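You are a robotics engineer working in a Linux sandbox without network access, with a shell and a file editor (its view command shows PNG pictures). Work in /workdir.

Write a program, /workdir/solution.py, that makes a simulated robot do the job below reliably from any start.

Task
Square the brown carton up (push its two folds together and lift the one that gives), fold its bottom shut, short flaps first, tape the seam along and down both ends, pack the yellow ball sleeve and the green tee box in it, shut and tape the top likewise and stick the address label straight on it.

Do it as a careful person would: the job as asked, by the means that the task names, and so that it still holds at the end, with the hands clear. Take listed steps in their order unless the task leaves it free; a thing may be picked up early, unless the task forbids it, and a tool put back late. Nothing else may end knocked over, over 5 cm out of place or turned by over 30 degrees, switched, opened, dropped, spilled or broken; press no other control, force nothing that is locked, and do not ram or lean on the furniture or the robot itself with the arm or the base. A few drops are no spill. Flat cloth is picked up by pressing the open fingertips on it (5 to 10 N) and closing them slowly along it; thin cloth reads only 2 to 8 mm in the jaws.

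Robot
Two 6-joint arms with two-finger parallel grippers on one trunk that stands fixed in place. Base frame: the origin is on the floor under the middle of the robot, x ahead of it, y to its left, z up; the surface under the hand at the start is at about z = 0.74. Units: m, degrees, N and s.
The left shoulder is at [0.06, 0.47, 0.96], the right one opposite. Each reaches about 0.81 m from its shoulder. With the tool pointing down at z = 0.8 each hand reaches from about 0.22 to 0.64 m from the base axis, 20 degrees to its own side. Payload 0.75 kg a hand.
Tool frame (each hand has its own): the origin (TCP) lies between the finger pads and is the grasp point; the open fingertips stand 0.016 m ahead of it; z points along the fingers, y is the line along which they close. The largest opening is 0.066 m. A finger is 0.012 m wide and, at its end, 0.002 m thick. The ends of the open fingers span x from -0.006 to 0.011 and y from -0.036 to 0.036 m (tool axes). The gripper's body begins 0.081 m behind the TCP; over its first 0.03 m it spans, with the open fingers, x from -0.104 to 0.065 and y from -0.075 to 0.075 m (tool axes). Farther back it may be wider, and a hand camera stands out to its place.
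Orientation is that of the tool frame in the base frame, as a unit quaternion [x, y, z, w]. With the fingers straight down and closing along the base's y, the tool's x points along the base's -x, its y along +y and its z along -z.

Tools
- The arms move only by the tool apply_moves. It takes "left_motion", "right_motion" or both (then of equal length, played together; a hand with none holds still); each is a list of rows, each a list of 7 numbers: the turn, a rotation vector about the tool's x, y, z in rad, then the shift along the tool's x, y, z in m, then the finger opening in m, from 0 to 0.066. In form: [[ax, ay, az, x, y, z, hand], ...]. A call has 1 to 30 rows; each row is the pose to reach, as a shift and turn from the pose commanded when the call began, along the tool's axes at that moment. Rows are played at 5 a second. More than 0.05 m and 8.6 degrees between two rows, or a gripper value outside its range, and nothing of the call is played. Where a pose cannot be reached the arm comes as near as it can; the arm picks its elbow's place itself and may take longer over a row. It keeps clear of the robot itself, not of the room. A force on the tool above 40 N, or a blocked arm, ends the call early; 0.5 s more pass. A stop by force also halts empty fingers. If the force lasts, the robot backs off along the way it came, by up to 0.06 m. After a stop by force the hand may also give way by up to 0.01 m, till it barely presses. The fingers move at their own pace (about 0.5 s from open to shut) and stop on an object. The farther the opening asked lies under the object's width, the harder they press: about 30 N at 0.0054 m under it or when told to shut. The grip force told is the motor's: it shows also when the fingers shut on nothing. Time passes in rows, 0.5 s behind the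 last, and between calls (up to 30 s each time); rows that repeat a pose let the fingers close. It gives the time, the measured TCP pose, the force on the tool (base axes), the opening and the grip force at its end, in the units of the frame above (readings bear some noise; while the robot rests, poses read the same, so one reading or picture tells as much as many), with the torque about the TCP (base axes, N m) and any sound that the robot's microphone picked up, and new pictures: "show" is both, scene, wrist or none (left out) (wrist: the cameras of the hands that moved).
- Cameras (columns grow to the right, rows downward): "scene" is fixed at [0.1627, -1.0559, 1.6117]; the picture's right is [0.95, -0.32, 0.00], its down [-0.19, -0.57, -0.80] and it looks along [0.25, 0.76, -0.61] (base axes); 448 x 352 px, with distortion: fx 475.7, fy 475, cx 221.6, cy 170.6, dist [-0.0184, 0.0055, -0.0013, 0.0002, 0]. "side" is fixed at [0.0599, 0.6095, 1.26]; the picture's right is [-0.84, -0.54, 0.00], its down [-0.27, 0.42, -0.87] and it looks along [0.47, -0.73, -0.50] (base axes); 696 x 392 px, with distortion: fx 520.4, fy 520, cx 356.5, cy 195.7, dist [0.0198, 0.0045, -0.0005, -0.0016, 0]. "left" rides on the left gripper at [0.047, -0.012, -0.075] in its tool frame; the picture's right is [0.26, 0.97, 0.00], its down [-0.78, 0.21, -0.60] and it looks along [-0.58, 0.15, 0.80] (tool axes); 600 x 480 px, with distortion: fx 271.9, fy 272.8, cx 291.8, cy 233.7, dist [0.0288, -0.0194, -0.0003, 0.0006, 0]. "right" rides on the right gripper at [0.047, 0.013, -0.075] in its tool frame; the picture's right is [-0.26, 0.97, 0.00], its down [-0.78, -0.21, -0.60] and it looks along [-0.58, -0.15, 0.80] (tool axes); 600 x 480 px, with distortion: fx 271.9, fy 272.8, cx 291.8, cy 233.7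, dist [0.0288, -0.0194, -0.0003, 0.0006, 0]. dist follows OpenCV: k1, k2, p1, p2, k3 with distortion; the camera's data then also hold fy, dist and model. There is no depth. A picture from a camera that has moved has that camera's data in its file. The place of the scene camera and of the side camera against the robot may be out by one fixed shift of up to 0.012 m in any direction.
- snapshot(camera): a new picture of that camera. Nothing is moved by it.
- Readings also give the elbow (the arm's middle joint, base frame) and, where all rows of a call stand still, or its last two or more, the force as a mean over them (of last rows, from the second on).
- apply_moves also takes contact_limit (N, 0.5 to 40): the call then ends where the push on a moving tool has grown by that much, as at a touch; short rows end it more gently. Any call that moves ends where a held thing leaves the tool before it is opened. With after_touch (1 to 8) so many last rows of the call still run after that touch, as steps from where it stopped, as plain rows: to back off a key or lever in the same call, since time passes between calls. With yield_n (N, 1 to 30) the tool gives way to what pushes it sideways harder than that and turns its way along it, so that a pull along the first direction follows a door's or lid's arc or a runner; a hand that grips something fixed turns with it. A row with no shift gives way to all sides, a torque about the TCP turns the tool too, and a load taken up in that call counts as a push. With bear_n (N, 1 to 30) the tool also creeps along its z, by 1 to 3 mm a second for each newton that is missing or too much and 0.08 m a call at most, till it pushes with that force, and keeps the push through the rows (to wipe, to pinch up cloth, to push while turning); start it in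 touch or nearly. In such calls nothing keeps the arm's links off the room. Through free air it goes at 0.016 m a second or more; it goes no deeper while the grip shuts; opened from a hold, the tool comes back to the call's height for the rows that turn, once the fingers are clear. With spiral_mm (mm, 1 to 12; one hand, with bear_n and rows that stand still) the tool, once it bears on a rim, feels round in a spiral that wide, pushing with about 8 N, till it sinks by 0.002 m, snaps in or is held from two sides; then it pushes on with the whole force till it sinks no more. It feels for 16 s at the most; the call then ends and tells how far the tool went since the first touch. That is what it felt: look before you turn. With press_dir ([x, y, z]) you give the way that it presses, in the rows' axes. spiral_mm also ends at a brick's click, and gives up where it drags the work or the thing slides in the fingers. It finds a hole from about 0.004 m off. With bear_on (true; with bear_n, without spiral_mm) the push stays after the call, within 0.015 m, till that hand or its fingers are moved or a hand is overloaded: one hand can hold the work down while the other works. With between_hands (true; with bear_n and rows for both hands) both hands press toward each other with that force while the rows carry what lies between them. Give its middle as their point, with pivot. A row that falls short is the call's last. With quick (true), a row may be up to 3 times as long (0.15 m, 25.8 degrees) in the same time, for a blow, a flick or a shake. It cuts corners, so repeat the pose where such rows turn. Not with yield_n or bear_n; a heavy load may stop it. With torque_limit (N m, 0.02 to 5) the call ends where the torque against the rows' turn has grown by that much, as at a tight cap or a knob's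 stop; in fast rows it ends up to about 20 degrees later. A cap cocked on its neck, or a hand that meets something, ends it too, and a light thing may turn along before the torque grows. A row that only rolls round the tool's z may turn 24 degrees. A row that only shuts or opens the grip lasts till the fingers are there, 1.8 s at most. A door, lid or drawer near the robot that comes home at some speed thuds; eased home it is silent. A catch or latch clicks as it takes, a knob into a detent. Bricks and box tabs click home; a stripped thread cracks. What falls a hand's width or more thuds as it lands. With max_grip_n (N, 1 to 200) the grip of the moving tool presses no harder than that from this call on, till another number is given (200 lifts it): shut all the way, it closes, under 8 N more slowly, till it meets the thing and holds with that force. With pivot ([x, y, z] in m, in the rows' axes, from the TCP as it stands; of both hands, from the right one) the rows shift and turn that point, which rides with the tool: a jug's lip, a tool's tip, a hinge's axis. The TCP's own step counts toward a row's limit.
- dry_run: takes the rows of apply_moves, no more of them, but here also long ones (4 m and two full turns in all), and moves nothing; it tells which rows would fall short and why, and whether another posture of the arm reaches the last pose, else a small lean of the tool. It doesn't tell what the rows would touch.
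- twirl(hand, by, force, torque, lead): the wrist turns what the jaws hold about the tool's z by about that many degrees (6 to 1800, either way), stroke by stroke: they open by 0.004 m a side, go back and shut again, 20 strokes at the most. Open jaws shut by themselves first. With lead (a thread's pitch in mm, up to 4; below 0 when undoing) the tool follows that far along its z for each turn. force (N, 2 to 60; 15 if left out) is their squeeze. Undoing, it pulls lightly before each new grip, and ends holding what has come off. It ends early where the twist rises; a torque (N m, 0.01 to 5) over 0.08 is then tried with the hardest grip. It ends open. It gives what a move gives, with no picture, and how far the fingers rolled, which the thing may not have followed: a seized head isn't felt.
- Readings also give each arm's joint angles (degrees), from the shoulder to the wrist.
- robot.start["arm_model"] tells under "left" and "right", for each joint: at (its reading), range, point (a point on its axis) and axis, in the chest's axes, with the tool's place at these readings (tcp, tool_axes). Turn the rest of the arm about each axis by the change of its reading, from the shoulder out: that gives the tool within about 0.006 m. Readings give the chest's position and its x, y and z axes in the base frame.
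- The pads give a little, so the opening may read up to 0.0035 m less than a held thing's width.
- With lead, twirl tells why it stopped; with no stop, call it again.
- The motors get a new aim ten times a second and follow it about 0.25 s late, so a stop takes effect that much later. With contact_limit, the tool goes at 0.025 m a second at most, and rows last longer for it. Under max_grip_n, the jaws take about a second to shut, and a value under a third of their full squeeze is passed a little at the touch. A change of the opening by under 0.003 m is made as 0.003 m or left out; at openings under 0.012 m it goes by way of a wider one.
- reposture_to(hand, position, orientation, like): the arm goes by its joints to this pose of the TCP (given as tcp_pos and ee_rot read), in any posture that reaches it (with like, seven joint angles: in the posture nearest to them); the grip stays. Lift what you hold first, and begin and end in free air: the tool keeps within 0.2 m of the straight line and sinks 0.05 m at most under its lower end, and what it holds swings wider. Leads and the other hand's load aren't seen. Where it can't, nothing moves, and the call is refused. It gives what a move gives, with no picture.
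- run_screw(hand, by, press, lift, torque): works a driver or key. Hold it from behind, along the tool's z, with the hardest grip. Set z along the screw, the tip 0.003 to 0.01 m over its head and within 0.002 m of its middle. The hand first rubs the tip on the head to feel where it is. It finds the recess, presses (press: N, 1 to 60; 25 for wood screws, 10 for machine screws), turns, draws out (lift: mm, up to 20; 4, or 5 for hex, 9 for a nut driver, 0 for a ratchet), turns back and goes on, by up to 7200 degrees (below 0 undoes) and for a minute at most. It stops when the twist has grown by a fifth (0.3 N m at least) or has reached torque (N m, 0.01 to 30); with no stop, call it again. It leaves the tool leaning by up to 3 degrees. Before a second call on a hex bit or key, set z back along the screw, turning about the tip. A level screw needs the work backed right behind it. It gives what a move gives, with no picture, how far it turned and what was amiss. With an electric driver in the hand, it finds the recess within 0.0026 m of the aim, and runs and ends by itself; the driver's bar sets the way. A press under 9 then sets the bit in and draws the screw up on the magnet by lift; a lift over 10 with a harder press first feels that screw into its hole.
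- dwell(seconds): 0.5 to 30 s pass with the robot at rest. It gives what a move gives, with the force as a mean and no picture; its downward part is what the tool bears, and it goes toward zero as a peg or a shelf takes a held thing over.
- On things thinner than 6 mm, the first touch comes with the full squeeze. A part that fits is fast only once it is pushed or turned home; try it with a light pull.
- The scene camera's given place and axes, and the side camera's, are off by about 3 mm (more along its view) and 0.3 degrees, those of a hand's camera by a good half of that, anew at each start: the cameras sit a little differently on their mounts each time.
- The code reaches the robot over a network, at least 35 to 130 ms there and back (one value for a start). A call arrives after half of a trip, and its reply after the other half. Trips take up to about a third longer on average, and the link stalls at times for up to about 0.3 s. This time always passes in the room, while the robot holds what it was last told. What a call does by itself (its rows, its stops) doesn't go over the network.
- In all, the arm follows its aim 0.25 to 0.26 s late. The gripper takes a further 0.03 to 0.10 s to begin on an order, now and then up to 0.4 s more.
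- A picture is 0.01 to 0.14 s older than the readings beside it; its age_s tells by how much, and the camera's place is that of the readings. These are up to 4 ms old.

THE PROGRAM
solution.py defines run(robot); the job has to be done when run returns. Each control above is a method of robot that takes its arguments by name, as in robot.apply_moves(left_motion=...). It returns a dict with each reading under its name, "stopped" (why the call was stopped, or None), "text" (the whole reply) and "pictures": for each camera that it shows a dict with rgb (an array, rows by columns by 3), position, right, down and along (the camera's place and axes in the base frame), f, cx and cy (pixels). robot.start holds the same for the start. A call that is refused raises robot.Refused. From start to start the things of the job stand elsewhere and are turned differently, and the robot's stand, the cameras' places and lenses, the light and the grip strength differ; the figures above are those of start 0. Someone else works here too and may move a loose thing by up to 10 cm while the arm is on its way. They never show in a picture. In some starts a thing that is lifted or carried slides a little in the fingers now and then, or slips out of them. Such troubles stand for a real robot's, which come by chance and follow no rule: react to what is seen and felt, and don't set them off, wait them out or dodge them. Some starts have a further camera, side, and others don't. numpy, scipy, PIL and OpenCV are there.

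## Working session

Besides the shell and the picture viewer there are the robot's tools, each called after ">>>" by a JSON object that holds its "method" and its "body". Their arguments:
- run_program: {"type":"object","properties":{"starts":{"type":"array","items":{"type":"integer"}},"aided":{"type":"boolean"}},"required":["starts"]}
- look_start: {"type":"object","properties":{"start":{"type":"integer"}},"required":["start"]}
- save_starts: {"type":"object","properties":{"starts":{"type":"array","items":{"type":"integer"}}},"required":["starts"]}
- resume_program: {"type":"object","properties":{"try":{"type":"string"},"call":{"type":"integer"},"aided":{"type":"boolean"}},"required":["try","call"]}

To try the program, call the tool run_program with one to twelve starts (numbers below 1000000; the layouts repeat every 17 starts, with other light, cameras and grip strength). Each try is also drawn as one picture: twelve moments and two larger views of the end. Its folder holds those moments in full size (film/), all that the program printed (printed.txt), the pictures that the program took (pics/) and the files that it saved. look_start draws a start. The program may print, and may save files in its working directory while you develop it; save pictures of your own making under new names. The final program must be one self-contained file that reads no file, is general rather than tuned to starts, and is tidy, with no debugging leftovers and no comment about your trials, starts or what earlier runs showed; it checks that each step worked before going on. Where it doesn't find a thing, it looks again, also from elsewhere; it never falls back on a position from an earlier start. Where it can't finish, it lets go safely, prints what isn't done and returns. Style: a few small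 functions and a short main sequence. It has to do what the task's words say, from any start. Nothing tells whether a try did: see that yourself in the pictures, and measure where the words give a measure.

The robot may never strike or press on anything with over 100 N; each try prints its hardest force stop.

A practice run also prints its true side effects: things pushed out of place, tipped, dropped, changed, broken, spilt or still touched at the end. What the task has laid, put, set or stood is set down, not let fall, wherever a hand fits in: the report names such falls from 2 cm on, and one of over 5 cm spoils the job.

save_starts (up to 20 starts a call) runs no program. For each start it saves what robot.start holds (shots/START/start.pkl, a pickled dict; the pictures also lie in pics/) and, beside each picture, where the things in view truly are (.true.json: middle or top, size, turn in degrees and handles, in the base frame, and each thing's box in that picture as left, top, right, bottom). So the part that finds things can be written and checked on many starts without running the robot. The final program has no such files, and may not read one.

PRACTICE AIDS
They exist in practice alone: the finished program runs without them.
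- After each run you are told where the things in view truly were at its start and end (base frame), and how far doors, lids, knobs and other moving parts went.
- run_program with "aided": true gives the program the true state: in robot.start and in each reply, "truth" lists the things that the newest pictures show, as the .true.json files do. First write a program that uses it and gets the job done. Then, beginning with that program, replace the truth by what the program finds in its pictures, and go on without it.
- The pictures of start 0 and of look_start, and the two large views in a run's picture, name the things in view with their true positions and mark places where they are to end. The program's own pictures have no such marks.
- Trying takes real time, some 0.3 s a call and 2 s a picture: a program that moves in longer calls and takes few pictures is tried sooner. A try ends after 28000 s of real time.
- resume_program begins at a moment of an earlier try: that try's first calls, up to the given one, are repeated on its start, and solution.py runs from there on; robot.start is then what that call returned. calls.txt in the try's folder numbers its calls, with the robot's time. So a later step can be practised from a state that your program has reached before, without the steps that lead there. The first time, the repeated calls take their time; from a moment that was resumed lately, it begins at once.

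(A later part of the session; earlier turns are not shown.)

```bash
cd /workdir && cat new/d_things.py; cat new/x1.py
```

```text
# ---------------------------------------------------------------- the things of the job

BROWN = Colour((0.21, 0.3, -0.55), (0.11, 0.16, 0.8), (1, 1, 0))
YELLOW = Colour((0.02, 1.05, -0.3), (0.15, 0.5, 1), (0, 0.5, 0))
GREEN = Colour((-0.5, 0.2, -0.8), (0.35, 0.25, 1.2), (-1, 0, 0))
RED = Colour((0.8, 0.5, -0.8), (0.6, 0.8, 1), (0.5, 0.2, 0))
SLATE = Colour((-0.06, -0.12, -1.1), (0.1, 0.12, 0.7), (0, 0, -0.5))
WHITE = Colour((0, -0.02, 0.2), (0.08, 0.1, 0.5), (-0.5, -0.5, 0.4))
LENGTH, WIDTH, HEIGHT, FLAP, CARD = 0.21, 0.15, 0.101, 0.0755, 0.003
TOP = HEIGHT / 2 + CARD
LABEL = np.array([0.095, 0.06, 0.0004])
ROLLER, ROLLER_RADIUS = np.array([0.1415, -0.0505, 0]), 0.012


class Thing:
    """Something with a pose, made of boxes; it is told by the colour of all but the `dull` ones."""

    def __init__(self, name, colour, boxes, dull=()):
        self.name, self.colour, self.T = name, colour, np.eye(4)
        self.bright, self.dull = list(boxes), list(dull)

    def parts(self):
        return self.bright + self.dull

    def boxes(self):
        return carried(self.T, self.parts())

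    def looks(self):
        return carried(self.T, self.bright)

    def varied(self, x):
        """A copy that is shifted by x[:3] and turned by x[3:6]."""
        other = copy.copy(self)
        other.T = pose(self.T[:3, 3] + x[:3], turned(x[3:6]) @ self.T[:3, :3])
        return other

    def grounded(self):
        self.T = moved(self.T, (TABLE - corners(self.boxes())[:, 2].min()) * Z)
        return self


class Carton(Thing):
    """Its frame has x along the seam and z toward the upper flaps. Sides 0 and 1 are its ends (+x, -x), 2 and 3 its
    long sides (+y, -y). `skew` is the angle between its walls; a flap's fold is 0 when open and 90 when shut."""

    def __init__(self):
        super().__init__("carton", BROWN, [])
        self.skew, self.upper, self.lower = 2.0, np.zeros(4), np.zeros(4)

    def wall(self, side):
        """A frame at the middle of a wall's inner face, with x along it and y inward."""
        across = heading(self.skew)
        middle = (LENGTH * X, -LENGTH * X, WIDTH * across, -WIDTH * across)[side] / 2
        return pose(middle, rot(Z, (self.skew, self.skew + 180, 180, 0)[side]))

    def crease(self, side, fold=0.0, up=1):
        """A flap's frame, with x along its crease, z toward its end and y to its inner side."""
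        return self.wall(side) @ pose(up * (HEIGHT / 2 - 0.004 * (side < 2)) * Z, rot(Y, 90 - 90 * up) @ rot(X, -fold))

    def flap(self, side, fold=None):
        """An upper flap's frame in the room."""
        return self.T @ self.crease(side, self.upper[side] if fold is None else fold)

    def parts(self, but=None):
        out = []
        for side, half in enumerate((WIDTH / 2, WIDTH / 2, LENGTH / 2, LENGTH / 2)):
            flap = [block([0.004 * (side < 2) - half, -CARD, 0], [half - 0.004 * (side < 2), 0, FLAP])]
            out += carried(self.wall(side), [block([-half, -CARD, -HEIGHT / 2], [half, 0, HEIGHT / 2])])
            out += carried(self.crease(side, self.lower[side], -1), flap)
            out += carried(self.crease(side, self.upper[side]), flap * (side != but))
        return out

    def looks(self):
        return self.boxes()

    def varied(self, x):
        """x[6] changes the skew and x[7:] the folds of the upper flaps."""
        other = super().varied(x)
        other.skew, other.upper = self.skew + x[6], self.upper + x[7:]
        return other


def cuboid(name, colour, size):
    return Thing(name, colour, [(np.eye(4), np.array(size) / 2)])


def tape_gun():
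    """Its frame has x from the handle to the head; it lies with z up."""
    roll = [(pose([0.037, 0.01, -0.001], rot(Z, a)), np.array([0.0515, 0.0138, 0.024])) for a in range(0, 180, 30)]
    return Thing("tape gun", RED, [block([-0.153, -0.0265, -0.016], [-0.033, -0.0075, 0.016]), *roll],
                 [block([0.06, -0.063, -0.029], [0.154, -0.02, 0.029])])


# ---------------------------------------------------------------- looking round

SURVEY = {"left": [[0, 4, 77, 20, 105, 7], [10, 12, 112, 86, 57, 0], [60, -16, 146, 36, -27, 126],
                   [70, 15, 69, -20, 62, 86], [56, 48, 37, -30, 56, -64], [70, 31, 48, -25, 76, -122],
                   [58, 12, 84, -21, 68, -93]],
          "right": [[-9, -13, 98, -13, 77, -114], [-11, 2, 95, 37, 72, -60], [68, -35, 139, -57, 59, -25],
                    [90, 16, 87, -64, 95, -88], [53, 46, 42, -51, 88, -56], [71, 20, 72, -34, 69, -149],
                    [48, -12, 109, -22, 63, -133]]}


def grid(xs, ys, z=TABLE):
    return np.array([[x, y, z] for x in xs for y in ys])


class Calibration:
    """Finds the arms' and the cameras' errors from views, each with the joint readings at which it was taken."""

    def __init__(self, rig, shots):
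        self.rig, self.shots, self.matches = rig, shots, Matches([view for view, _ in shots])
        arm = [0.045] * 6 + [0.003] * 3 + [0.006, 0.006, 0] + [0.002] * 2
        mounts = [np.array([3, 3, 5, 5, 5, 5]) * (0.0006 if camera.arm else 0.001) for camera in rig.cameras]
        self.spread = np.concatenate([arm, arm, [0.007] * 3, *mounts])
        self.x = np.zeros(len(self.spread))

    def chains(self, x):
        return {arm: Chain(arm.side, error) for arm, error in zip(self.rig.arms, (x[:14], x[14:28]))}

    def mounts(self, x):
        return {camera: moved(camera.mount @ pose(error[:3], turned(error[3:])), x[28:31] * (not camera.arm))
                for camera, error in zip(self.rig.cameras, x[31:len(self.x)].reshape(-1, 6))}

    def views(self, x):
        chains, mounts = self.chains(x), self.mounts(x)
        return [view.posed((chains[view.camera.arm].forward(q) if view.camera.arm else np.eye(4)) @ mounts[view.camera])
                for view, q in self.shots]

    def roughly(self):
        """Make the views agree on their features."""
        for scale in (40, 28, 20, 14, 10, 7, 5, 3, 2, 1.5, 1, 1):
            self.x = solve(lambda x: self.matches.misses(self.views(x)), self.x, self.spread, scale)
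        if len(self.matches.places(self.views(self.x))) < 300:
            raise Failed("the pictures have too little in common to calibrate the arms")
        return self.views(self.x)

    def finely(self, things):
        """Make them agree also on the outlines of things that lie on the table, and hand the result to the rig."""
        def scene(x):
            slid = zip(things, x[len(self.x):].reshape(len(things), -1))
            return self.views(x), [thing.varied(shift) for thing, shift in slid]

        spread = np.r_[self.spread, np.tile(SLIDING, len(things))]
        x, _ = fit(scene, np.r_[self.x, np.zeros(len(spread) - len(self.x))], spread, [], (6, 4, 3), self.matches.misses)
        views, chains, mounts = self.views(x), self.chains(x), self.mounts(x)
        for arm in chains:
            arm.chain = chains[arm]
        for camera in mounts:
            camera.mount = mounts[camera]
        return views


def balance(camera, views):
    """Learn in which tint a camera shows the table."""
    top, own = grid(np.arange(0.36, 0.7, 0.01), np.arange(-0.6, 0.3, 0.01)), [v for v in views if v.camera is camera]
    tints = np.vstack([sample(view.tint, view.project(top))[view.sees(top)] for view in own])
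    pale = tints[tints[:, 2] >= np.median(tints[:, 2])]
    camera.white = np.median(pale, 0)
    for view in own:
        view.tint -= camera.white


def table_edge(views, lines, across):
    """Of lines of points at the table's height, the one that all the views show as an edge."""
    def sharpness(view):
        pixels = view.project(lines)
        out = unit(np.gradient(pixels, axis=1) @ [[0, -1], [1, 0]] + 1e-9)
        near, far = (sample(view.tint[..., 2], pixels + k * out) - sample(view.tint[..., 2], pixels - k * out) for k in (1.5, 5))
        return (np.minimum(np.abs(near), np.minimum(np.abs(far), 0.08)) * view.sees(lines)).sum(1)

    return lines[np.argmax(sum(map(sharpness, views))), 0] @ across


def clutter(points):
    """A box round the features that stand over the table."""
    points = points[np.all((points > [0.5, -0.8, 0.83]) & (points < [1.1, 0.6, 1.15]), 1)]
    cells, counts = np.unique(np.round(points / 0.02), axis=0, return_counts=True)
    solid = 0.02 * cells[counts >= 4]
    return [block(solid.min(0) * [1, 1, 0] - [0.06, 0.04, 0], solid.max(0) + 0.04)] if len(solid) else []


def refine(views, thing, spread, others, resting=True):
    """The thing, varied so that it fits the views best, and the share of its outline that does fit."""
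    def varied(x):
        return thing.varied(x).grounded() if resting else thing.varied(x)

    x, share = fit(lambda x: (views, [varied(x)]), np.zeros(len(spread)), spread, others)
    return varied(x), share


def found(views, thing, reach, spread, others):
    """The same, but searched for first within `reach`: along x, along y and as a turn."""
    shift = search(views, thing.colour, thing.looks(), thing.T[:3, 3], np.array(reach))
    return refine(views, thing.varied(np.r_[shift[:2], 0, 0, 0, shift[2], np.zeros(5)]), spread, others)


SLIDING = np.r_[0.02, 0.02, 0, 0, 0, 0.2, np.zeros(5)]


MORE = {"left": [[20, 28, 100, -86, -57, -143], [50, 18, 128, 55, -48, -149], [39, 9, 132, -73, -43, 129], [70, 21, 104, 83, -37, 52]],
        "right": [[66, 10, 132, 87, -63, 129], [9, 0, 141, -91, -58, 92], [55, -14, 147, 86, -23, -140], [35, 13, 101, 42, 29, 153]]}


def run(robot):
    import pickle
    r = Rig(robot)
    r.furniture += [block([0.2, -1, 0.7], [1, 1, 0.83]), block([0.62, -0.6, 0.7], [1, 0.3, 1.02])]
    out = []
    def snap(c):
        shot = robot.snapshot(camera=c)
        out.append((c, dict(shot["pictures"][c]), {k: v for k, v in r.last.items() if k.startswith(SIDES)}, shot.get("truth")))
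    for arm in r.arms: arm.travel(HOME)
    for arm in r.arms:
        for q in SURVEY[arm.side] + MORE[arm.side]:
            arm.travel(np.radians(q)); r.note(robot.dwell(seconds=0.8)); snap(arm.side)
        arm.travel(HOME)
    r.note(robot.dwell(seconds=0.8))
    for c in robot.start["pictures"]: snap(c)
    pickle.dump((robot.start["truth"], out), open("cal.pkl", "wb"))
```

```bash
cd /workdir; cat dev/hack.py dev/standup.py
```

```text
SEEN = {}


def park(r, name, to):
    a = r.left
    r.picture('scene'); t = truth(r, name)
    d = heading(t["yaw"])
    c = np.array(t["centre"])
    if d @ (c - SHOULDER[a.side]) < 0: d = -d
    for k in (0, 10, 20, 30):
        T = pose([c[0], c[1], 0.762], axes(tilt(c * [1, 1, 0] - SHOULDER[a.side] * [1, 1, 0], k), x=-d))
        T = pose([c[0], c[1], 0.762], axes(tilt(d, k), x=-d))
        q = ik(a.side, moved(T, 0.1 * Z), a.q)
        if q is not None and q[2] > 0.5: break
    a.goto(moved(T, 0.1 * Z)); a.move(T, grip=OPEN); rep(a)
    a.jaws(0, max_grip_n=15); rep(a); a.shift(0.1 * Z)
    T2 = pose([to[0], to[1], T[2, 3] + 0.002], T[:3, :3])
    a.move(moved(T2, 0.1 * Z)); a.move(T2); a.jaws(OPEN, max_grip_n=200); a.shift(0.12 * Z)


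def drag(r, d):
    a = r.right
    B = tcarton(r)
    T = tool(at(B, [-0.075, -0.065, 0]), -Z, x=-X)
    a.goto(moved(T, 0.1 * Z)); a.move(moved(T, 0.01 * Z)); a.move(moved(T, -0.002 * Z), step=0.005); rep(a, "press")
    a.shift(d, step=0.01, bear_n=10); print(r.last["text"].splitlines()[-2:]); rep(a, "dragged"); a.shift(0.1 * Z); tstate(r)


def look(r, tag=""):
    r.picture("side"); SEEN.update({t["name"]: t for t in r.last.get("truth", []) + r.shot["truth"]}); r.last["truth"] = list(SEEN.values())
    if not any(n + " wall" in k for k in SEEN for n in ("left", "right")):
        r.picture("scene"); SEEN.update({t["name"]: t for t in r.shot["truth"]}); r.last["truth"] = list(SEEN.values())
    tstate(r, tag)


def wall(r):
    return [t["now"] for t in r.last["truth"] if t["name"] in ("brown carton left wall", "brown carton right wall")][0] if any(t["name"] in ("brown carton left wall", "brown carton right wall") for t in r.last["truth"]) else 90.0


def stop_left(r, B):
    L, H = B[:3, 0], B[:3, 2]
    return tool(at(B, [0.105, -0.075, 0]) + 0.001 * L - 0.003 * Z, tilt(-L, 45), H)


def fold_at(B, th):
    t = np.radians(th)
    return at(B, [-0.105 - 0.15 * np.cos(t), -0.075 + 0.15 * np.sin(t), 0])


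def open_up(r):
    le, ri = r.left, r.right
    look(r); B = tcarton(r)
    L = B[:3, 0]
    TL = stop_left(r, B)
    TR = lambda th: tool(fold_at(B, th) - 0.005 * L + 0.001 * Z, tilt(L, 38), -L)
    le.goto(moved(TL, 0.12 * Z)); ri.goto(moved(TR(0), 0.12 * Z)); le.jaws(0)
    r.both((moved(TL, 0.02 * Z + 0.012 * L), moved(TR(0), 0.02 * Z - 0.012 * L)))
    r.both((moved(TL, 0.012 * L), moved(TR(0), -0.012 * L)), step=0.005)
    r.both((TL, TR(0)), step=0.005)
    le.push, ri.push = -22 * L, 22 * L
    r.play({le: [le.goal] * 5, ri: [ri.goal] * 5}); tstate(r); rep(le); rep(ri)
    ri.move(*[TR(th) for th in (3, 6, 10, 20)], step=0.005); tstate(r, 20); rep(ri)
    for th, f in ((40, 12), (60, 10), (75, 10), (88, 6)):
        d = unit(at(B, [0.105, -0.075, 0]) - fold_at(B, th) - 0.05 * Z)
        le.push, ri.push = -f * L * (d @ L), f * d
        r.both((TL, TR(th)), step=0.01); tstate(r, th)
    rep(le); rep(ri)
    B = tcarton(r); L, H = B[:3, 0], B[:3, 2]
    le.push, ri.push = np.zeros(3), 2 * L - 11 * Z
    r.play({le: [le.goal] * 3, ri: [ri.goal] * 3}); tstate(r, "held"); rep(ri)
    le.shift(0.02 * L + 0.01 * Z, step=0.005)
    top = tool(fold_at(B, wall(r)) + 0.16 * L + 0.003 * Z, tilt(-L, 35), L)
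    le.shift(0.03 * L + 0.1 * Z); le.goto(moved(top, 0.06 * Z + 0.03 * L)); le.jaws(OPEN); le.move(moved(top, 0.012 * Z))
    le.push = -10 * Z; le.move(moved(top, 0.003 * Z), step=0.003); tstate(r, "left on top"); rep(le)
    ri.push = np.zeros(3); ri.shift(0.015 * Z, step=0.005); tstate(r, "right off")


def bend(r, top, hold, first=False):
    le, ri = r.left, r.right
    B = tcarton(r); th0 = wall(r)
    L, H = B[:3, 0], B[:3, 2]
    TR = lambda th: tool(fold_at(B, th) + 0.04 * L + 0.005 * Z, tilt(L, 20), -L)
    ri.move(moved(TR(th0), 0.012 * Z))
    ri.push = -10 * Z; ri.move(TR(th0), step=0.003); tstate(r, "right on top"); rep(ri)
    if first:
        le.push = np.zeros(3); le.shift(0.02 * Z, step=0.005); le.shift(0.15 * L + 0.06 * Z); tstate(r, "left off")
    for th in list(range(int(th0) + 10, top, 10)) + [top]:
        ri.push = 1 * L - (10 if th < 105 else 6 if th < 115 else 3) * Z
        ri.move(TR(th), step=0.01); tstate(r, th)
    rep(ri); r.picture("side")
    if hold: robot_wait(r, hold)
    ri.push = np.zeros(3)
    ri.move(*[TR(th) for th in range(top, 79, -5)], step=0.01); tstate(r, "back")
    ri.shift(0.03 * Z); look(r, "released")


def robot_wait(r, s):
    r.last = r.robot.dwell(seconds=s)


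def flip(r, B, goal, th=90.0):
    """Take the carton at B by its end walls and set it down at goal."""
    le, ri = r.arms
    u = unit(B[2, :3] + goal[2, :3])
    flip_x = 1.0 if B[1, 0] > 0 else -1.0
    g = np.radians(30)
    G = [tool(s * 0.1110 * X, -s * X * np.cos(g) - u * np.sin(g), -u) for s in (flip_x, -flip_x)]
    hold = lambda T, out=0.0: [T @ moved(Gk, s * out * X) for Gk, s in zip(G, (flip_x, -flip_x))]
    sh = moved(B, -0.075 / np.tan(np.radians(th)) * B[:3, 0])
    high = [pose(np.r_[T[:2, 3], 0.93], T[:3, :3]) for T in (sh, goal)]
    path = [moved(sh, 0.08 * Z), sh] + high + [goal]
    for k, arm in enumerate(r.arms):
        arm.goto(hold(path[0], 0.04)[k], *[hold(T)[k] for T in steps(path[0], path[1:], 0.1, 15)]); arm.jaws(OPEN)
    r.both(hold(sh, 0.04)); r.both(hold(sh, 0.003), step=0.01)
    d = flip_x * B[:3, 0]
    le.push, ri.push = -9 * d, 9 * d
    r.both(hold(sh, 0.001), hold(sh, 0.0), hold(sh, 0.0)); rep(le); rep(ri); tstate(r, "gripped")
    for T in steps(sh, [high[0]], 0.03):
        r.both(hold(T), step=0.015); tstate(r, "lift"); rep(le); rep(ri); r.picture("side")
    for T in steps(high[0], [high[1]], 0.05, 15):
        r.both(hold(T)); tstate(r, "turn"); rep(le); rep(ri)
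    pass; tstate(r, "turned"); rep(le); rep(ri); r.picture("side")
    r.both(hold(moved(goal, 0.002 * Z)), step=0.01); tstate(r, "down")
    le.push = ri.push = np.zeros(3)
    r.both(hold(moved(goal, 0.002 * Z), 0.03), step=0.005); r.both(hold(moved(goal, 0.15 * Z), 0.06)); look(r, "let go")


def stand(x, y, up=-1, flaps=True, yaw=90):
    return pose([x, y, TABLE + (0.1257 if flaps else 0.0535)], axes(up * Z, x=heading(yaw)))


def best_goto(arm, make):
    """make(k) gives a path for k = +-1; go to the start of the easier one."""
    cs = [posture(arm.side, make(k))[0] for k in (1, -1)]
    k = 1 if cs[0] <= cs[1] else -1
    arm.goto(*make(k))
    return k


def stand_up(r, B, th, goal):
    a = r.right
    edge = np.array([-0.15 / np.tan(np.radians(th)), 0.15 * np.sin(np.radians(th)) - 0.0735, -0.1255])
    def hand(T, pitch, depth=0.028, psi=20, k=1):
        z = rot(X, pitch) @ rot(Y, psi) @ Z
        return T @ tool(edge + depth * z, z, y=k * rot(X, pitch) @ Y)
    up = lambda T, h: pose(np.r_[T[:2, 3], h], T[:3, :3])
    best = None
    for k in (1, -1):
        path = [hand(B, 15, -0.04, k=k), hand(B, 15, k=k), hand(up(blend(B, goal, 0.4), 0.93), 0, k=k), hand(up(goal, 0.91), 0, k=k), hand(goal, 0, k=k)]
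        c, q = posture(a.side, path); print(k, c, q is not None and np.degrees(q).round())
        if best is None or c < best[0]: best = c, path
    path = best[1]
    a.goto(moved(path[0], 0.06 * Z), *path); a.jaws(0.04); a.move(path[0]); r.picture("right"); a.move(path[1], step=0.015); rep(a); look(r, "at flap")
    a.jaws(0); rep(a); look(r, "gripped")
    for T in path[2:]:
        a.move(T, step=0.012, turn=4); rep(a); look(r); print(tcarton(r).round(3)[:3])
    a.jaws(0.03); a.shift(0.06 * Z); look(r, "let go"); print(tcarton(r).round(3)[:3])
```

```bash
cd /workdir && cat dev/fold.py dev/gun.py dev/pack.py dev/label.py
```

```text
HOME = np.radians([15, -5, 90, 0, 85, 0])


def around(arm, box, side=None):
    return arm.obstacles(["carton"]) + box.boxes(side)


def on_top_edge(x, lean, k, back=0.0, depth=0.028):
    """The tool's pose in a flap's frame, its jaws over the flap's end."""
    z = rot(Y, lean) @ -Z
    return tool(np.array([x, -CARD / 2, FLAP - depth]) - back * z, z, y=k * Y)


def on_side_edge(end, lean, k, back=0.0, radius=0.06, depth=0.023):
    """The tool's pose in a long flap's frame, its jaws over the flap's side edge."""
    z = rot(Y, end * lean) @ -Z
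    return tool(np.array([end * (LENGTH / 2 - depth), -CARD / 2, radius]) - back * z, z, y=k * Y)


def grip_flap(arm, T):
    arm.jaws(0.035)
    arm.move(T, step=0.015)
    arm.jaws(0)
    if arm.width < 0.001:
        raise Failed("a flap was missed")


def let_go(arm, back=0.06, width=0.035):
    arm.jaws(width)
    arm.move(arm.aim @ pose(-back * Z), step=0.015)


def crease(r, box, side):
    """Break a short flap's crease by bending it in the jaws; it then keeps the walls from racking."""
    arm, first = r.arms[side], box.upper[side]
    bent = lambda x, lean, k, to, folds: [moved(box.hinge(side, a), 0.002 * Z) @ on_top_edge(x, lean, k) for a in folds]
    make = lambda *o: [box.hinge(side, first) @ on_top_edge(*o[:3], 0.06), *bent(*o, np.linspace(first, o[3], 4))]
    o = arm.begin(make, product((-0.035, 0, 0.035), (-30, -15, 0, 15, 30), (1, -1), (42, 48)), boxes=around(arm, box, side),
                  penalty=lambda x, lean, k, to: (lean / 90) ** 2 - to / 25 + 3, margin=0.012)
    grip_flap(arm, box.hinge(side, first) @ on_top_edge(*o[:3]))
    arm.move(*bent(*o, np.linspace(first, o[3], 12)), *bent(*o, np.linspace(o[3], 20, 5)))
    box.upper[side] = 20
    let_go(arm); tstate(r, "creased")
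    r.world["carton"] = box.boxes()


def hold(r, arm, box, goal):
    """Take the near long flap and slide the carton to the goal."""
    x = 0.07 * SIGN[arm.side]
    G = lambda *o: inv(box.T) @ box.hinge(2, box.upper[2]) @ on_top_edge(x, *o)
    o = arm.begin(lambda *o: [box.T @ G(*o, 0.06), box.T @ G(*o), goal @ G(*o)], product(SIGN[arm.side] * np.array([15, 30, 45]), (1, -1)),
                  penalty=lambda lean, k: ((abs(lean) - 35) / 60) ** 2)
    grip_flap(arm, box.T @ G(*o))
    arm.move(moved(goal @ G(*o), 0.002 * Z), step=0.01)
    arm.move(goal @ G(*o))
    box.T = goal
    r.world["carton"] = box.boxes()


def push_short(r, box, side, to, radius=0.056):
    """Push a short flap over with the shut fingertips, close to the wall that is held; gives the way back."""
    arm, near, first = r.arms[side], 1 - 2 * side, box.upper[side]

    def path(o, folds, off=0.0):
        sway, lean, k = o
        z = rot(Y, sway) @ tilt(Y, lean)
        return [box.hinge(side) @ tool(rot(X, -a) @ np.array([0.042 * near, -CARD - 0.002 - off, radius]), z, x=k * X) for a in folds]

    o = arm.begin(lambda *o: path(o, [first], 0.045) + path(o, np.linspace(first, to, 5)),
                  product((-30, -15, 0, 15, 30), (15, 30), (1, -1)), boxes=around(arm, box, side))
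    arm.jaws(0)
    arm.move(*path(o, [first], 0.008))
    arm.move(*path(o, np.linspace(first, to, 28)), step=0.005); look(r, "pushed")
    box.upper[side] = 90
    r.world["carton"] = box.boxes()
    return path(o, np.linspace(to, 50, 8)) + path(o, [40], 0.04)


def pinch_short(r, box, side, depth=0.026):
    """Pinch a short flap toward its wall, so that it stays down."""
    arm, near = r.arms[side], 1 - 2 * side
    hand = lambda x, sway, k, y, z: box.hinge(side) @ tool(np.array([-near * x, y, z]), rot(Y, near * sway) @ -Z, x=k * X)
    make = lambda *o: [hand(*o, 0.018, 0.07), hand(*o, 0.018, -depth), hand(*o, 0.0, -depth)]
    o = arm.begin(make, product((0.015, 0.03, 0.04, 0.05), (10, 20, 30), (1, -1)), boxes=around(arm, box, side), margin=0.02)
    above, wide, narrow = make(*o)
    arm.jaws(OPEN)
    arm.move(wide, step=0.008); tstate(r, "down"); rep(arm)
    arm.move(*[blend(wide, narrow, s) for s in (0.25, 0.5, 0.75)], grip=[0.055, 0.045, 0.035])
    arm.move(narrow, narrow, grip=0.009); tstate(r, "pinch"); print(arm.width)
    arm.move(*[blend(narrow, wide, s) for s in (0.5, 1, 1)], grip=[0.04, 0.055, 0.055])
    arm.move(above)
    box.upper[side] = 90
    r.world["carton"] = box.boxes()
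    look(r, "short done")


def crease_long(r, box, side, bend=78, goal=None):
    """The right hand takes a long flap by its side edge and bends it over; it keeps hold."""
    arm, first, end = r.right, box.upper[side], 1 if side == 2 else -1
    bent = lambda o, folds: [box.hinge(side, a) @ on_side_edge(end, *o) for a in folds]
    o = arm.begin(lambda *o: [box.hinge(side, first) @ on_side_edge(end, *o, 0.06), *bent(o, np.linspace(first, bend, 4))],
                  product((60, 75, 90, 105), (1, -1)), boxes=around(arm, box, side), penalty=lambda lean, k: ((lean - 90) / 60) ** 2)
    grip_flap(arm, bent(o, [first])[0]); tstate(r, "gripped")
    if goal is not None:
        box.T = goal
        arm.move(*bent(o, [first]), step=0.01)
    arm.move(*bent(o, np.linspace(first, bend, 16))); look(r, "bent"); rep(arm)
    box.upper[side] = bend - 5
    r.world["carton"] = box.boxes()
    return lambda to: bent(o, np.linspace(bend, to, 6))


def shut(r, box, station):
    le, ri = r.arms
    crease(r, box, 1)
    box = again(r, box)
    hold(r, le, box, station)
    ri.move(*push_short(r, box, 1, 110), step=0.01)
    box.upper[1] = 56
    pinch_short(r, box, 1)
    hold(r, ri, box, station)
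    let_go(le)
    back = push_short(r, box, 0, 99)
    let_go(ri); look(r, "left holds short")
    ri.move(*crease_long(r, box, 3)(35)); let_go(ri)
    box.upper[3] = 30
    le.move(*back, step=0.01); look(r, "left off"); le.travel(HOME)
    box = again(r, box)
    ri.move(*crease_long(r, box, 2, goal=station)(62)); box.upper[2] = 60
    box = again(r, box)
    hand = lambda lean, k, y, z: box.T @ tool(np.array([0.065, y, HEIGHT / 2 + z]), tilt(-X, lean), y=k * Y)
    make = lambda *o: [hand(*o, y, z) for y, z in ((-0.027, 0.1), (-0.027, 0.058), (-0.004, 0.047), (0.002, 0.028), (0, 0.003))]
    o = le.begin(make, product((30, 40, 45), (1, -1)), boxes=around(le, box), penalty=lambda lean, k: 1 - lean / 100)
    path = make(*o)
    le.jaws(OPEN)
    le.move(*path[1:3], step=0.008); tstate(r, "over")
    le.push = -6 * Z
    le.move(path[3], step=0.004); look(r, "half"); rep(le)
    let_go(ri, width=0.025); tstate(r, "right off")
    le.push = -16 * Z
    le.move(path[4], step=0.004); look(r, "pressed"); rep(le)
    box.upper[2:] = 90, 90
    r.world["carton"] = box.boxes()


def aimed(side, target, z, x, distance):
    """The tool pose, with these axes, that has the target in the upper middle of its camera's picture."""
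    R = axes(z, x=x)
    ray = R @ CAM[side][:3, :3] @ unit([0, -0.42, 1])
    return pose(target - distance * ray - R @ CAM[side][:3, 3], R)


ROLLER, ROLLER_R = np.array([0.1415, -0.0505, 0]), 0.012
GUN = [block([-0.153, -0.027, -0.016], [-0.033, -0.007, 0.016]), block([-0.016, -0.043, -0.029], [0.09, 0.063, 0.029]),
       block([0.09, -0.063, -0.029], [0.154, -0.02, 0.029])]


def take_gun(r, G):
    """Take the gun by the front of its handle, so that the handle's end comes to bear on the hand."""
    arm, grip = r.right, tool(np.array([-0.046, -0.017, -0.016]), tilt(X, 34), x=-X)
    r.world["gun"] = carried(G, GUN)
    r.world.pop("red tape gun", None)
    arm.begin(lambda: [moved(G @ grip, 0.07 * Z), G @ grip], margin=0.002)
    arm.jaws(0.045); arm.move(G @ grip, step=0.01)
    arm.jaws(0); rep(arm)
    arm.load, arm.cargo = 0.45, carried(inv(grip), GUN)
    del r.world["gun"]
    arm.shift(0.12 * Z, step=0.01)
    return grip


def rolling(box, grip, x, z, lean=0.0):
    """The tool's pose with the roller's axis x along the seam and z above the carton's top."""
    R = rot(Y, lean) @ axes(Y, x=-Z)
    return box.T @ pose(np.array([x, 0, HEIGHT / 2 + CARD + z]) - R @ ROLLER, R) @ grip


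def tgrip(r, tag=""):
    if type(r.robot).__name__ == "R": return tool(np.array([-0.046, -0.017, -0.016]), tilt(X, 37), x=-X)
    """The tool's pose in the gun's frame, from the truth."""
    t = truth(r, "red tape gun"); T = r.right.tcp
    c, h = np.array(t["centre"]), np.array(t["handles"][0])
    d = unit(c - h); y0 = -T[:3, 1] * TSIGN
    y = unit(y0 - d * (y0 @ d)); n = np.cross(d, y)
    R = rot(n, -np.degrees(np.arctan2(17, 93))) @ np.column_stack([d, y, n])
    G = pose(c, R); g = inv(G) @ T
    print(tag, "roller", (at(G, ROLLER) * 1000).round(0), "grip", (g[:3, 3] * 1000).round(0), "z", g[:3, 2].round(2), "F", r.right.force.round(0),
          "M", np.round(r.right.reading("ft_torque"), 2), "w", r.right.width, "err", ((T - r.right.aim)[:3, 3] * 1000).round(0), truth(r, "brown carton")["centre"], [l for l in r.last["text"].splitlines() if "heard" in l])
    return g


def put_gun(r, G, grip):
    arm = r.right
    r.world.pop("gun", None)
    arm.begin(lambda: [moved(G @ grip, 0.1 * Z), G @ grip])
    arm.move(moved(G @ grip, 0.012 * Z)); r.picture("scene"); print(truth(r, "red tape gun"))
    arm.load = 0.0
    arm.move(moved(G @ grip, 0.002 * Z), step=0.003); rep(arm)
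    arm.jaws(0.045); arm.cargo = []
    arm.shift(0.08 * Z); r.picture("scene"); print(truth(r, "red tape gun"))
    r.world["gun"] = carried(G, GUN)


def peek(arm, target, zs, distance=0.16):
    make = lambda z, k: [aimed(arm.side, target, zs[z], k * Z + 0.01 * X, distance)]
    arm.begin(make, product(range(len(zs)), (1, -1)))
    return arm.look()


TSIGN = -1


def tape_strip(r, box, grip, start=-0.045, end=0.03):
    """Roll tape up the right end wall, over its edge and along the seam to beyond the middle, and cut it."""
    arm, wall, ahead = r.right, -LENGTH / 2 - CARD - ROLLER_R, box.T[:3, 0]

    def hand(x, z, lean=0.0, press=0.0):
        T = rolling(box, grip, x, z, lean)
        return pose(T[:3, 3], rot(box.T[:3, 1], -press) @ T[:3, :3])

    def go(tag, *T, step=0.005):
        arm.move(*T, step=step); r.picture("scene"); tgrip(r, tag)

    arm.begin(lambda: [hand(wall - 0.04, 0.02), hand(wall, start, 8), hand(wall, start, 8, 18), hand(wall, 0.012), hand(end, 0.012), hand(end, 0.11, -25)])
    r.picture("scene"); grip = tgrip(r)
    arm.move(hand(wall - 0.02, start, 8))
    arm.push = 4 * ahead
    for press in (8, 11, 14, 17, 20):
        go("press %d" % press, hand(wall, start, 8, press))
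        if r.heard("rip"):
            break
    go("up", hand(wall, start, 8, press + 2), hand(wall, 0.002, 8, press + 2), step=0.003)
    arm.push = np.zeros(3)
    go("corner", hand(wall - 0.003, 0.004, 8, 0), hand(wall, 0.026, 4))
    grip = tgrip(r)
    arm.move(hand(wall + 0.024, 0.024), hand(wall + 0.024, 0.016), step=0.005)
    off = arm.press(-9 * Z, hand(wall + 0.024, 0.012)); r.picture("scene"); tgrip(r, "top %.1f" % (off[2] * 1000))
    go("roll", moved(hand(-0.04, 0.012), off), step=0.008)
    go("roll", moved(hand(end, 0.012), off), step=0.008)
    arm.push = np.zeros(3)
    go("cut", hand(end, 0.04), hand(end, 0.11, -25), step=0.01)
    return tgrip(r)


def hold_shut(r, box):
    """The left hand presses on both long flaps."""
    arm = r.left
    hand = lambda lean, k, z: box.T @ tool(np.array([0.065, 0, HEIGHT / 2 + CARD + z]), tilt(-X, lean), y=k * Y)
    o = arm.begin(lambda *o: [hand(*o, 0.04), hand(*o, 0.0)], product((30, 40, 45), (1, -1)), penalty=lambda lean, k: 1 - lean / 100)
    arm.jaws(OPEN); arm.move(hand(*o, 0.008))
    arm.push = -14 * Z
    arm.move(*[hand(*o, 0.003)] * 3); rep(arm)


def lift_off(arm):
    arm.push = np.zeros(3)
    arm.shift(0.015 * Z, step=0.005)
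    arm.move(arm.aim @ pose(-0.04 * Z))


def on_wall(T, side, roll, lean, k, out=0.0, height=0.0):
    """The open fingertips against the middle of a wall of the carton at T."""
    R = rot(Y, roll) @ rot(X, -lean)
    tip = np.array([0, -CARD - out - 0.007 * abs(np.sin(np.radians(lean))), height])
    return Carton(T).wall(side) @ tool(tip, R @ Y, y=k * R @ X)


def at_corner(T, out, roll, lean, k, off=0.0):
    """The open fingertips astride an upright edge of the carton at T; `out` is the level way out of that corner."""
    R = rot(out, roll) @ axes(tilt(-out, 90 - lean), y=k * np.cross(Z, out))
    corner = np.sign(out) * [LENGTH / 2 + CARD, WIDTH / 2 + CARD, 0]
    inward = OPEN / 2 * np.cos(np.radians(roll)) - 0.007 * np.sin(np.radians(lean))
    return T @ tool(corner + (off - inward) * out + (HEIGHT / 2 - 0.016 - OPEN / 2 * abs(R[2, 1])) * Z, R[:, 2], y=R[:, 1])


def carry(r, box, path, holds, options, force, penalty=lambda *option: 0.0):
    """Squeeze the carton between the hands and lead it along the path; a hold gives a hand's pose at a step of it."""
    hands = []
    for arm, hold in zip(r.arms, holds):
        o = arm.begin(lambda *o: [hold(0, *o, 0.05), *[hold(i, *o) for i in range(len(path))], hold(-1, *o, 0.05)], options,
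                      boxes=arm.obstacles(["carton"]), penalty=penalty)
        arm.jaws(OPEN)
        hands.append(lambda i, off=0.0, hold=hold, o=o: hold(i, *o, off))
    r.both([hand(0, 0.004) for hand in hands], step=0.01)
    for i in [0, *range(len(path))]:
        r.right.push = force * unit((hands[0](i) @ pose(0.016 * Z) - hands[1](i) @ pose(0.016 * Z))[:3, 3] * [1, 1, 0])
        r.left.push = -r.right.push
        r.both([hand(i) for hand in hands], step=0.012, turn=4); look(r, "carry"); rep(r.left); rep(r.right)
    r.left.push = r.right.push = np.zeros(3)
    r.both([hand(-1, 0.006) for hand in hands], step=0.003)
    r.both([hand(-1, 0.05) for hand in hands], step=0.01); look(r, "let go")
    box.T = path[-1]
    r.world["carton"] = box.boxes()
    for arm in r.arms:
        arm.travel(HOME)


def turn(r, box, station, by):
    """Turn the shut carton on the table, holding it by two opposite corners."""
    goal = pose([*station, box.T[2, 3]], rot(Z, by) @ box.T[:3, :3])
    path = [blend(box.T, goal, s) for s in np.linspace(0, 1, int(abs(by) / 25) + 2)]
    out = max(map(heading, (45, 135, 225, 315)), key=lambda d: blend(box.T, goal, 0.5)[1, :3] @ d)
    holds = [lambda i, *o, d=d: at_corner(path[i], d, *o) for d in (out, -out)]
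    carry(r, box, path, holds, list(product((-30, -15, 0, 15, 30), (35, 50, 62), (1, -1))), 6.0,
          lambda roll, lean, k: abs(roll) / 200 + abs(lean - 45) / 100)


def flip(r, box, station):
    """Turn the carton over, about its seam."""
    high = lambda a: pose([*station, 0.925], rot(Y, a) @ rot(Z, 90))
    turns = np.linspace(0, 180, 7)
    path = [box.T, *map(high, turns), pose([*station, TABLE + HEIGHT / 2 + CARD + 0.003], high(180)[:3, :3])]
    leans = 11 * np.r_[1, np.cos(np.radians(turns)), -1]
    holds = [lambda i, k, off=0.0, side=side: on_wall(path[i], side, 0, leans[i], k, off, -0.008) for side in (0, 1)]
    carry(r, box, path, holds, [(1,), (-1,)], 10.0)


SLEEVE, TEES = np.array([0.135, 0.046, 0.046]), np.array([0.095, 0.05, 0.03])
FLOOR = -0.045


def tthing(r, name):
    r.picture("scene"); t = truth(r, name)
    return pose(t["centre"], rot(Z, t["yaw"]))


def pack(r, arm, box, name, size, x, roll, incline):
    """Lay one of the goods across the carton's floor. The hand only fits in leaning, with its fingers near the far wall."""
    grip = tool(np.array([size[0] / 2 - 0.016, 0, size[2] / 2 - 0.016]), tilt(X, 32 - incline), x=-X)
    T = tthing(r, name)
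    r.world.pop(name)
    lying = lambda k: T @ pose(0 * Z, rot(Z, k)) @ grip
    k, = arm.begin(lambda k: [moved(lying(k), 0.07 * Z), lying(k)], [(0,), (180,)])
    arm.jaws(OPEN); arm.move(lying(k), step=0.012)
    arm.jaws(0, max_grip_n=15); rep(arm)
    arm.cargo = carried(inv(grip), [(np.eye(4), size / 2)])
    arm.shift(0.08 * Z, step=0.015); r.picture("side"); print(truth(r, name))

    def inside(x, z, yaw=0.0, roll=0.0, y=-0.052):
        R = rot(Z, yaw) @ rot(Y, -roll) @ axes(Z, x=-Y) @ rot(Y, -incline)
        tip = rot(Z, yaw) @ [0, y, 0] + [x, 0, FLOOR + z]
        return box.T @ pose(tip, R) @ pose(0 * Z, grip[:3, :3]) @ pose(-0.016 * Z)

    way = lambda yaw: [inside(0, 0.25, yaw), inside(0, 0.175, yaw), inside(0, 0.165), inside(x, 0.1, 0, roll), inside(x, 0.05, 0, roll)]
    yaw, = arm.begin(way, [(50,), (-50,)])
    for T in way(yaw)[1:]:
        arm.move(T, step=0.015)
    r.picture(arm.side)
    print(arm.touch(-0.025 * Z, 7)); rep(arm); r.picture("side"); r.picture("scene"); r.picture(arm.side); print(truth(r, name), truth(r, "brown carton")["centre"])
    print("tip over floor", at(inv(box.T), at(arm.tcp, 0.016 * Z))[2] - FLOOR)
    arm.jaws(size[1] + 0.008, max_grip_n=200); arm.cargo = []
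    r.picture(arm.side); print(truth(r, name))
    arm.move(inside(x, 0.1, 0, roll), inside(0, 0.15), inside(0, 0.15) @ pose(-0.06 * Z), step=0.015)


LABEL = np.array([0.095, 0.06])


def on_label(sway, pitch, k, depth=0.015):
    """The tool's pose in the label's frame (x from its free end to its far end), the jaws over the free end."""
    R = rot(Y, pitch) @ rot(Z, -sway)
    return tool(np.array([depth - LABEL[0] / 2, 0.018 * np.sin(np.radians(sway)), 0]), R @ X, y=k * R @ Z)


def slide(r, box, d):
    arm = r.right
    hand = lambda T, lean, k, z: T @ tool(np.array([-0.03, 0, HEIGHT / 2 + CARD + z]), tilt(X, lean), y=k * Y)
    goal = moved(box.T, d)
    o = arm.begin(lambda *o: [hand(box.T, *o, 0.04), hand(box.T, *o, 0), hand(goal, *o, 0)], product((0, 10), (1, -1)))
    arm.jaws(OPEN); arm.move(hand(box.T, *o, 0.008))
    off = arm.press(-7 * Z, hand(box.T, *o, 0.002)); rep(arm)
    arm.push = -7 * Z + 3 * unit(d)
    arm.move(moved(hand(goal, *o, 0.002), off), step=0.01); rep(arm)
    lift_off(arm); arm.travel(HOME)
```

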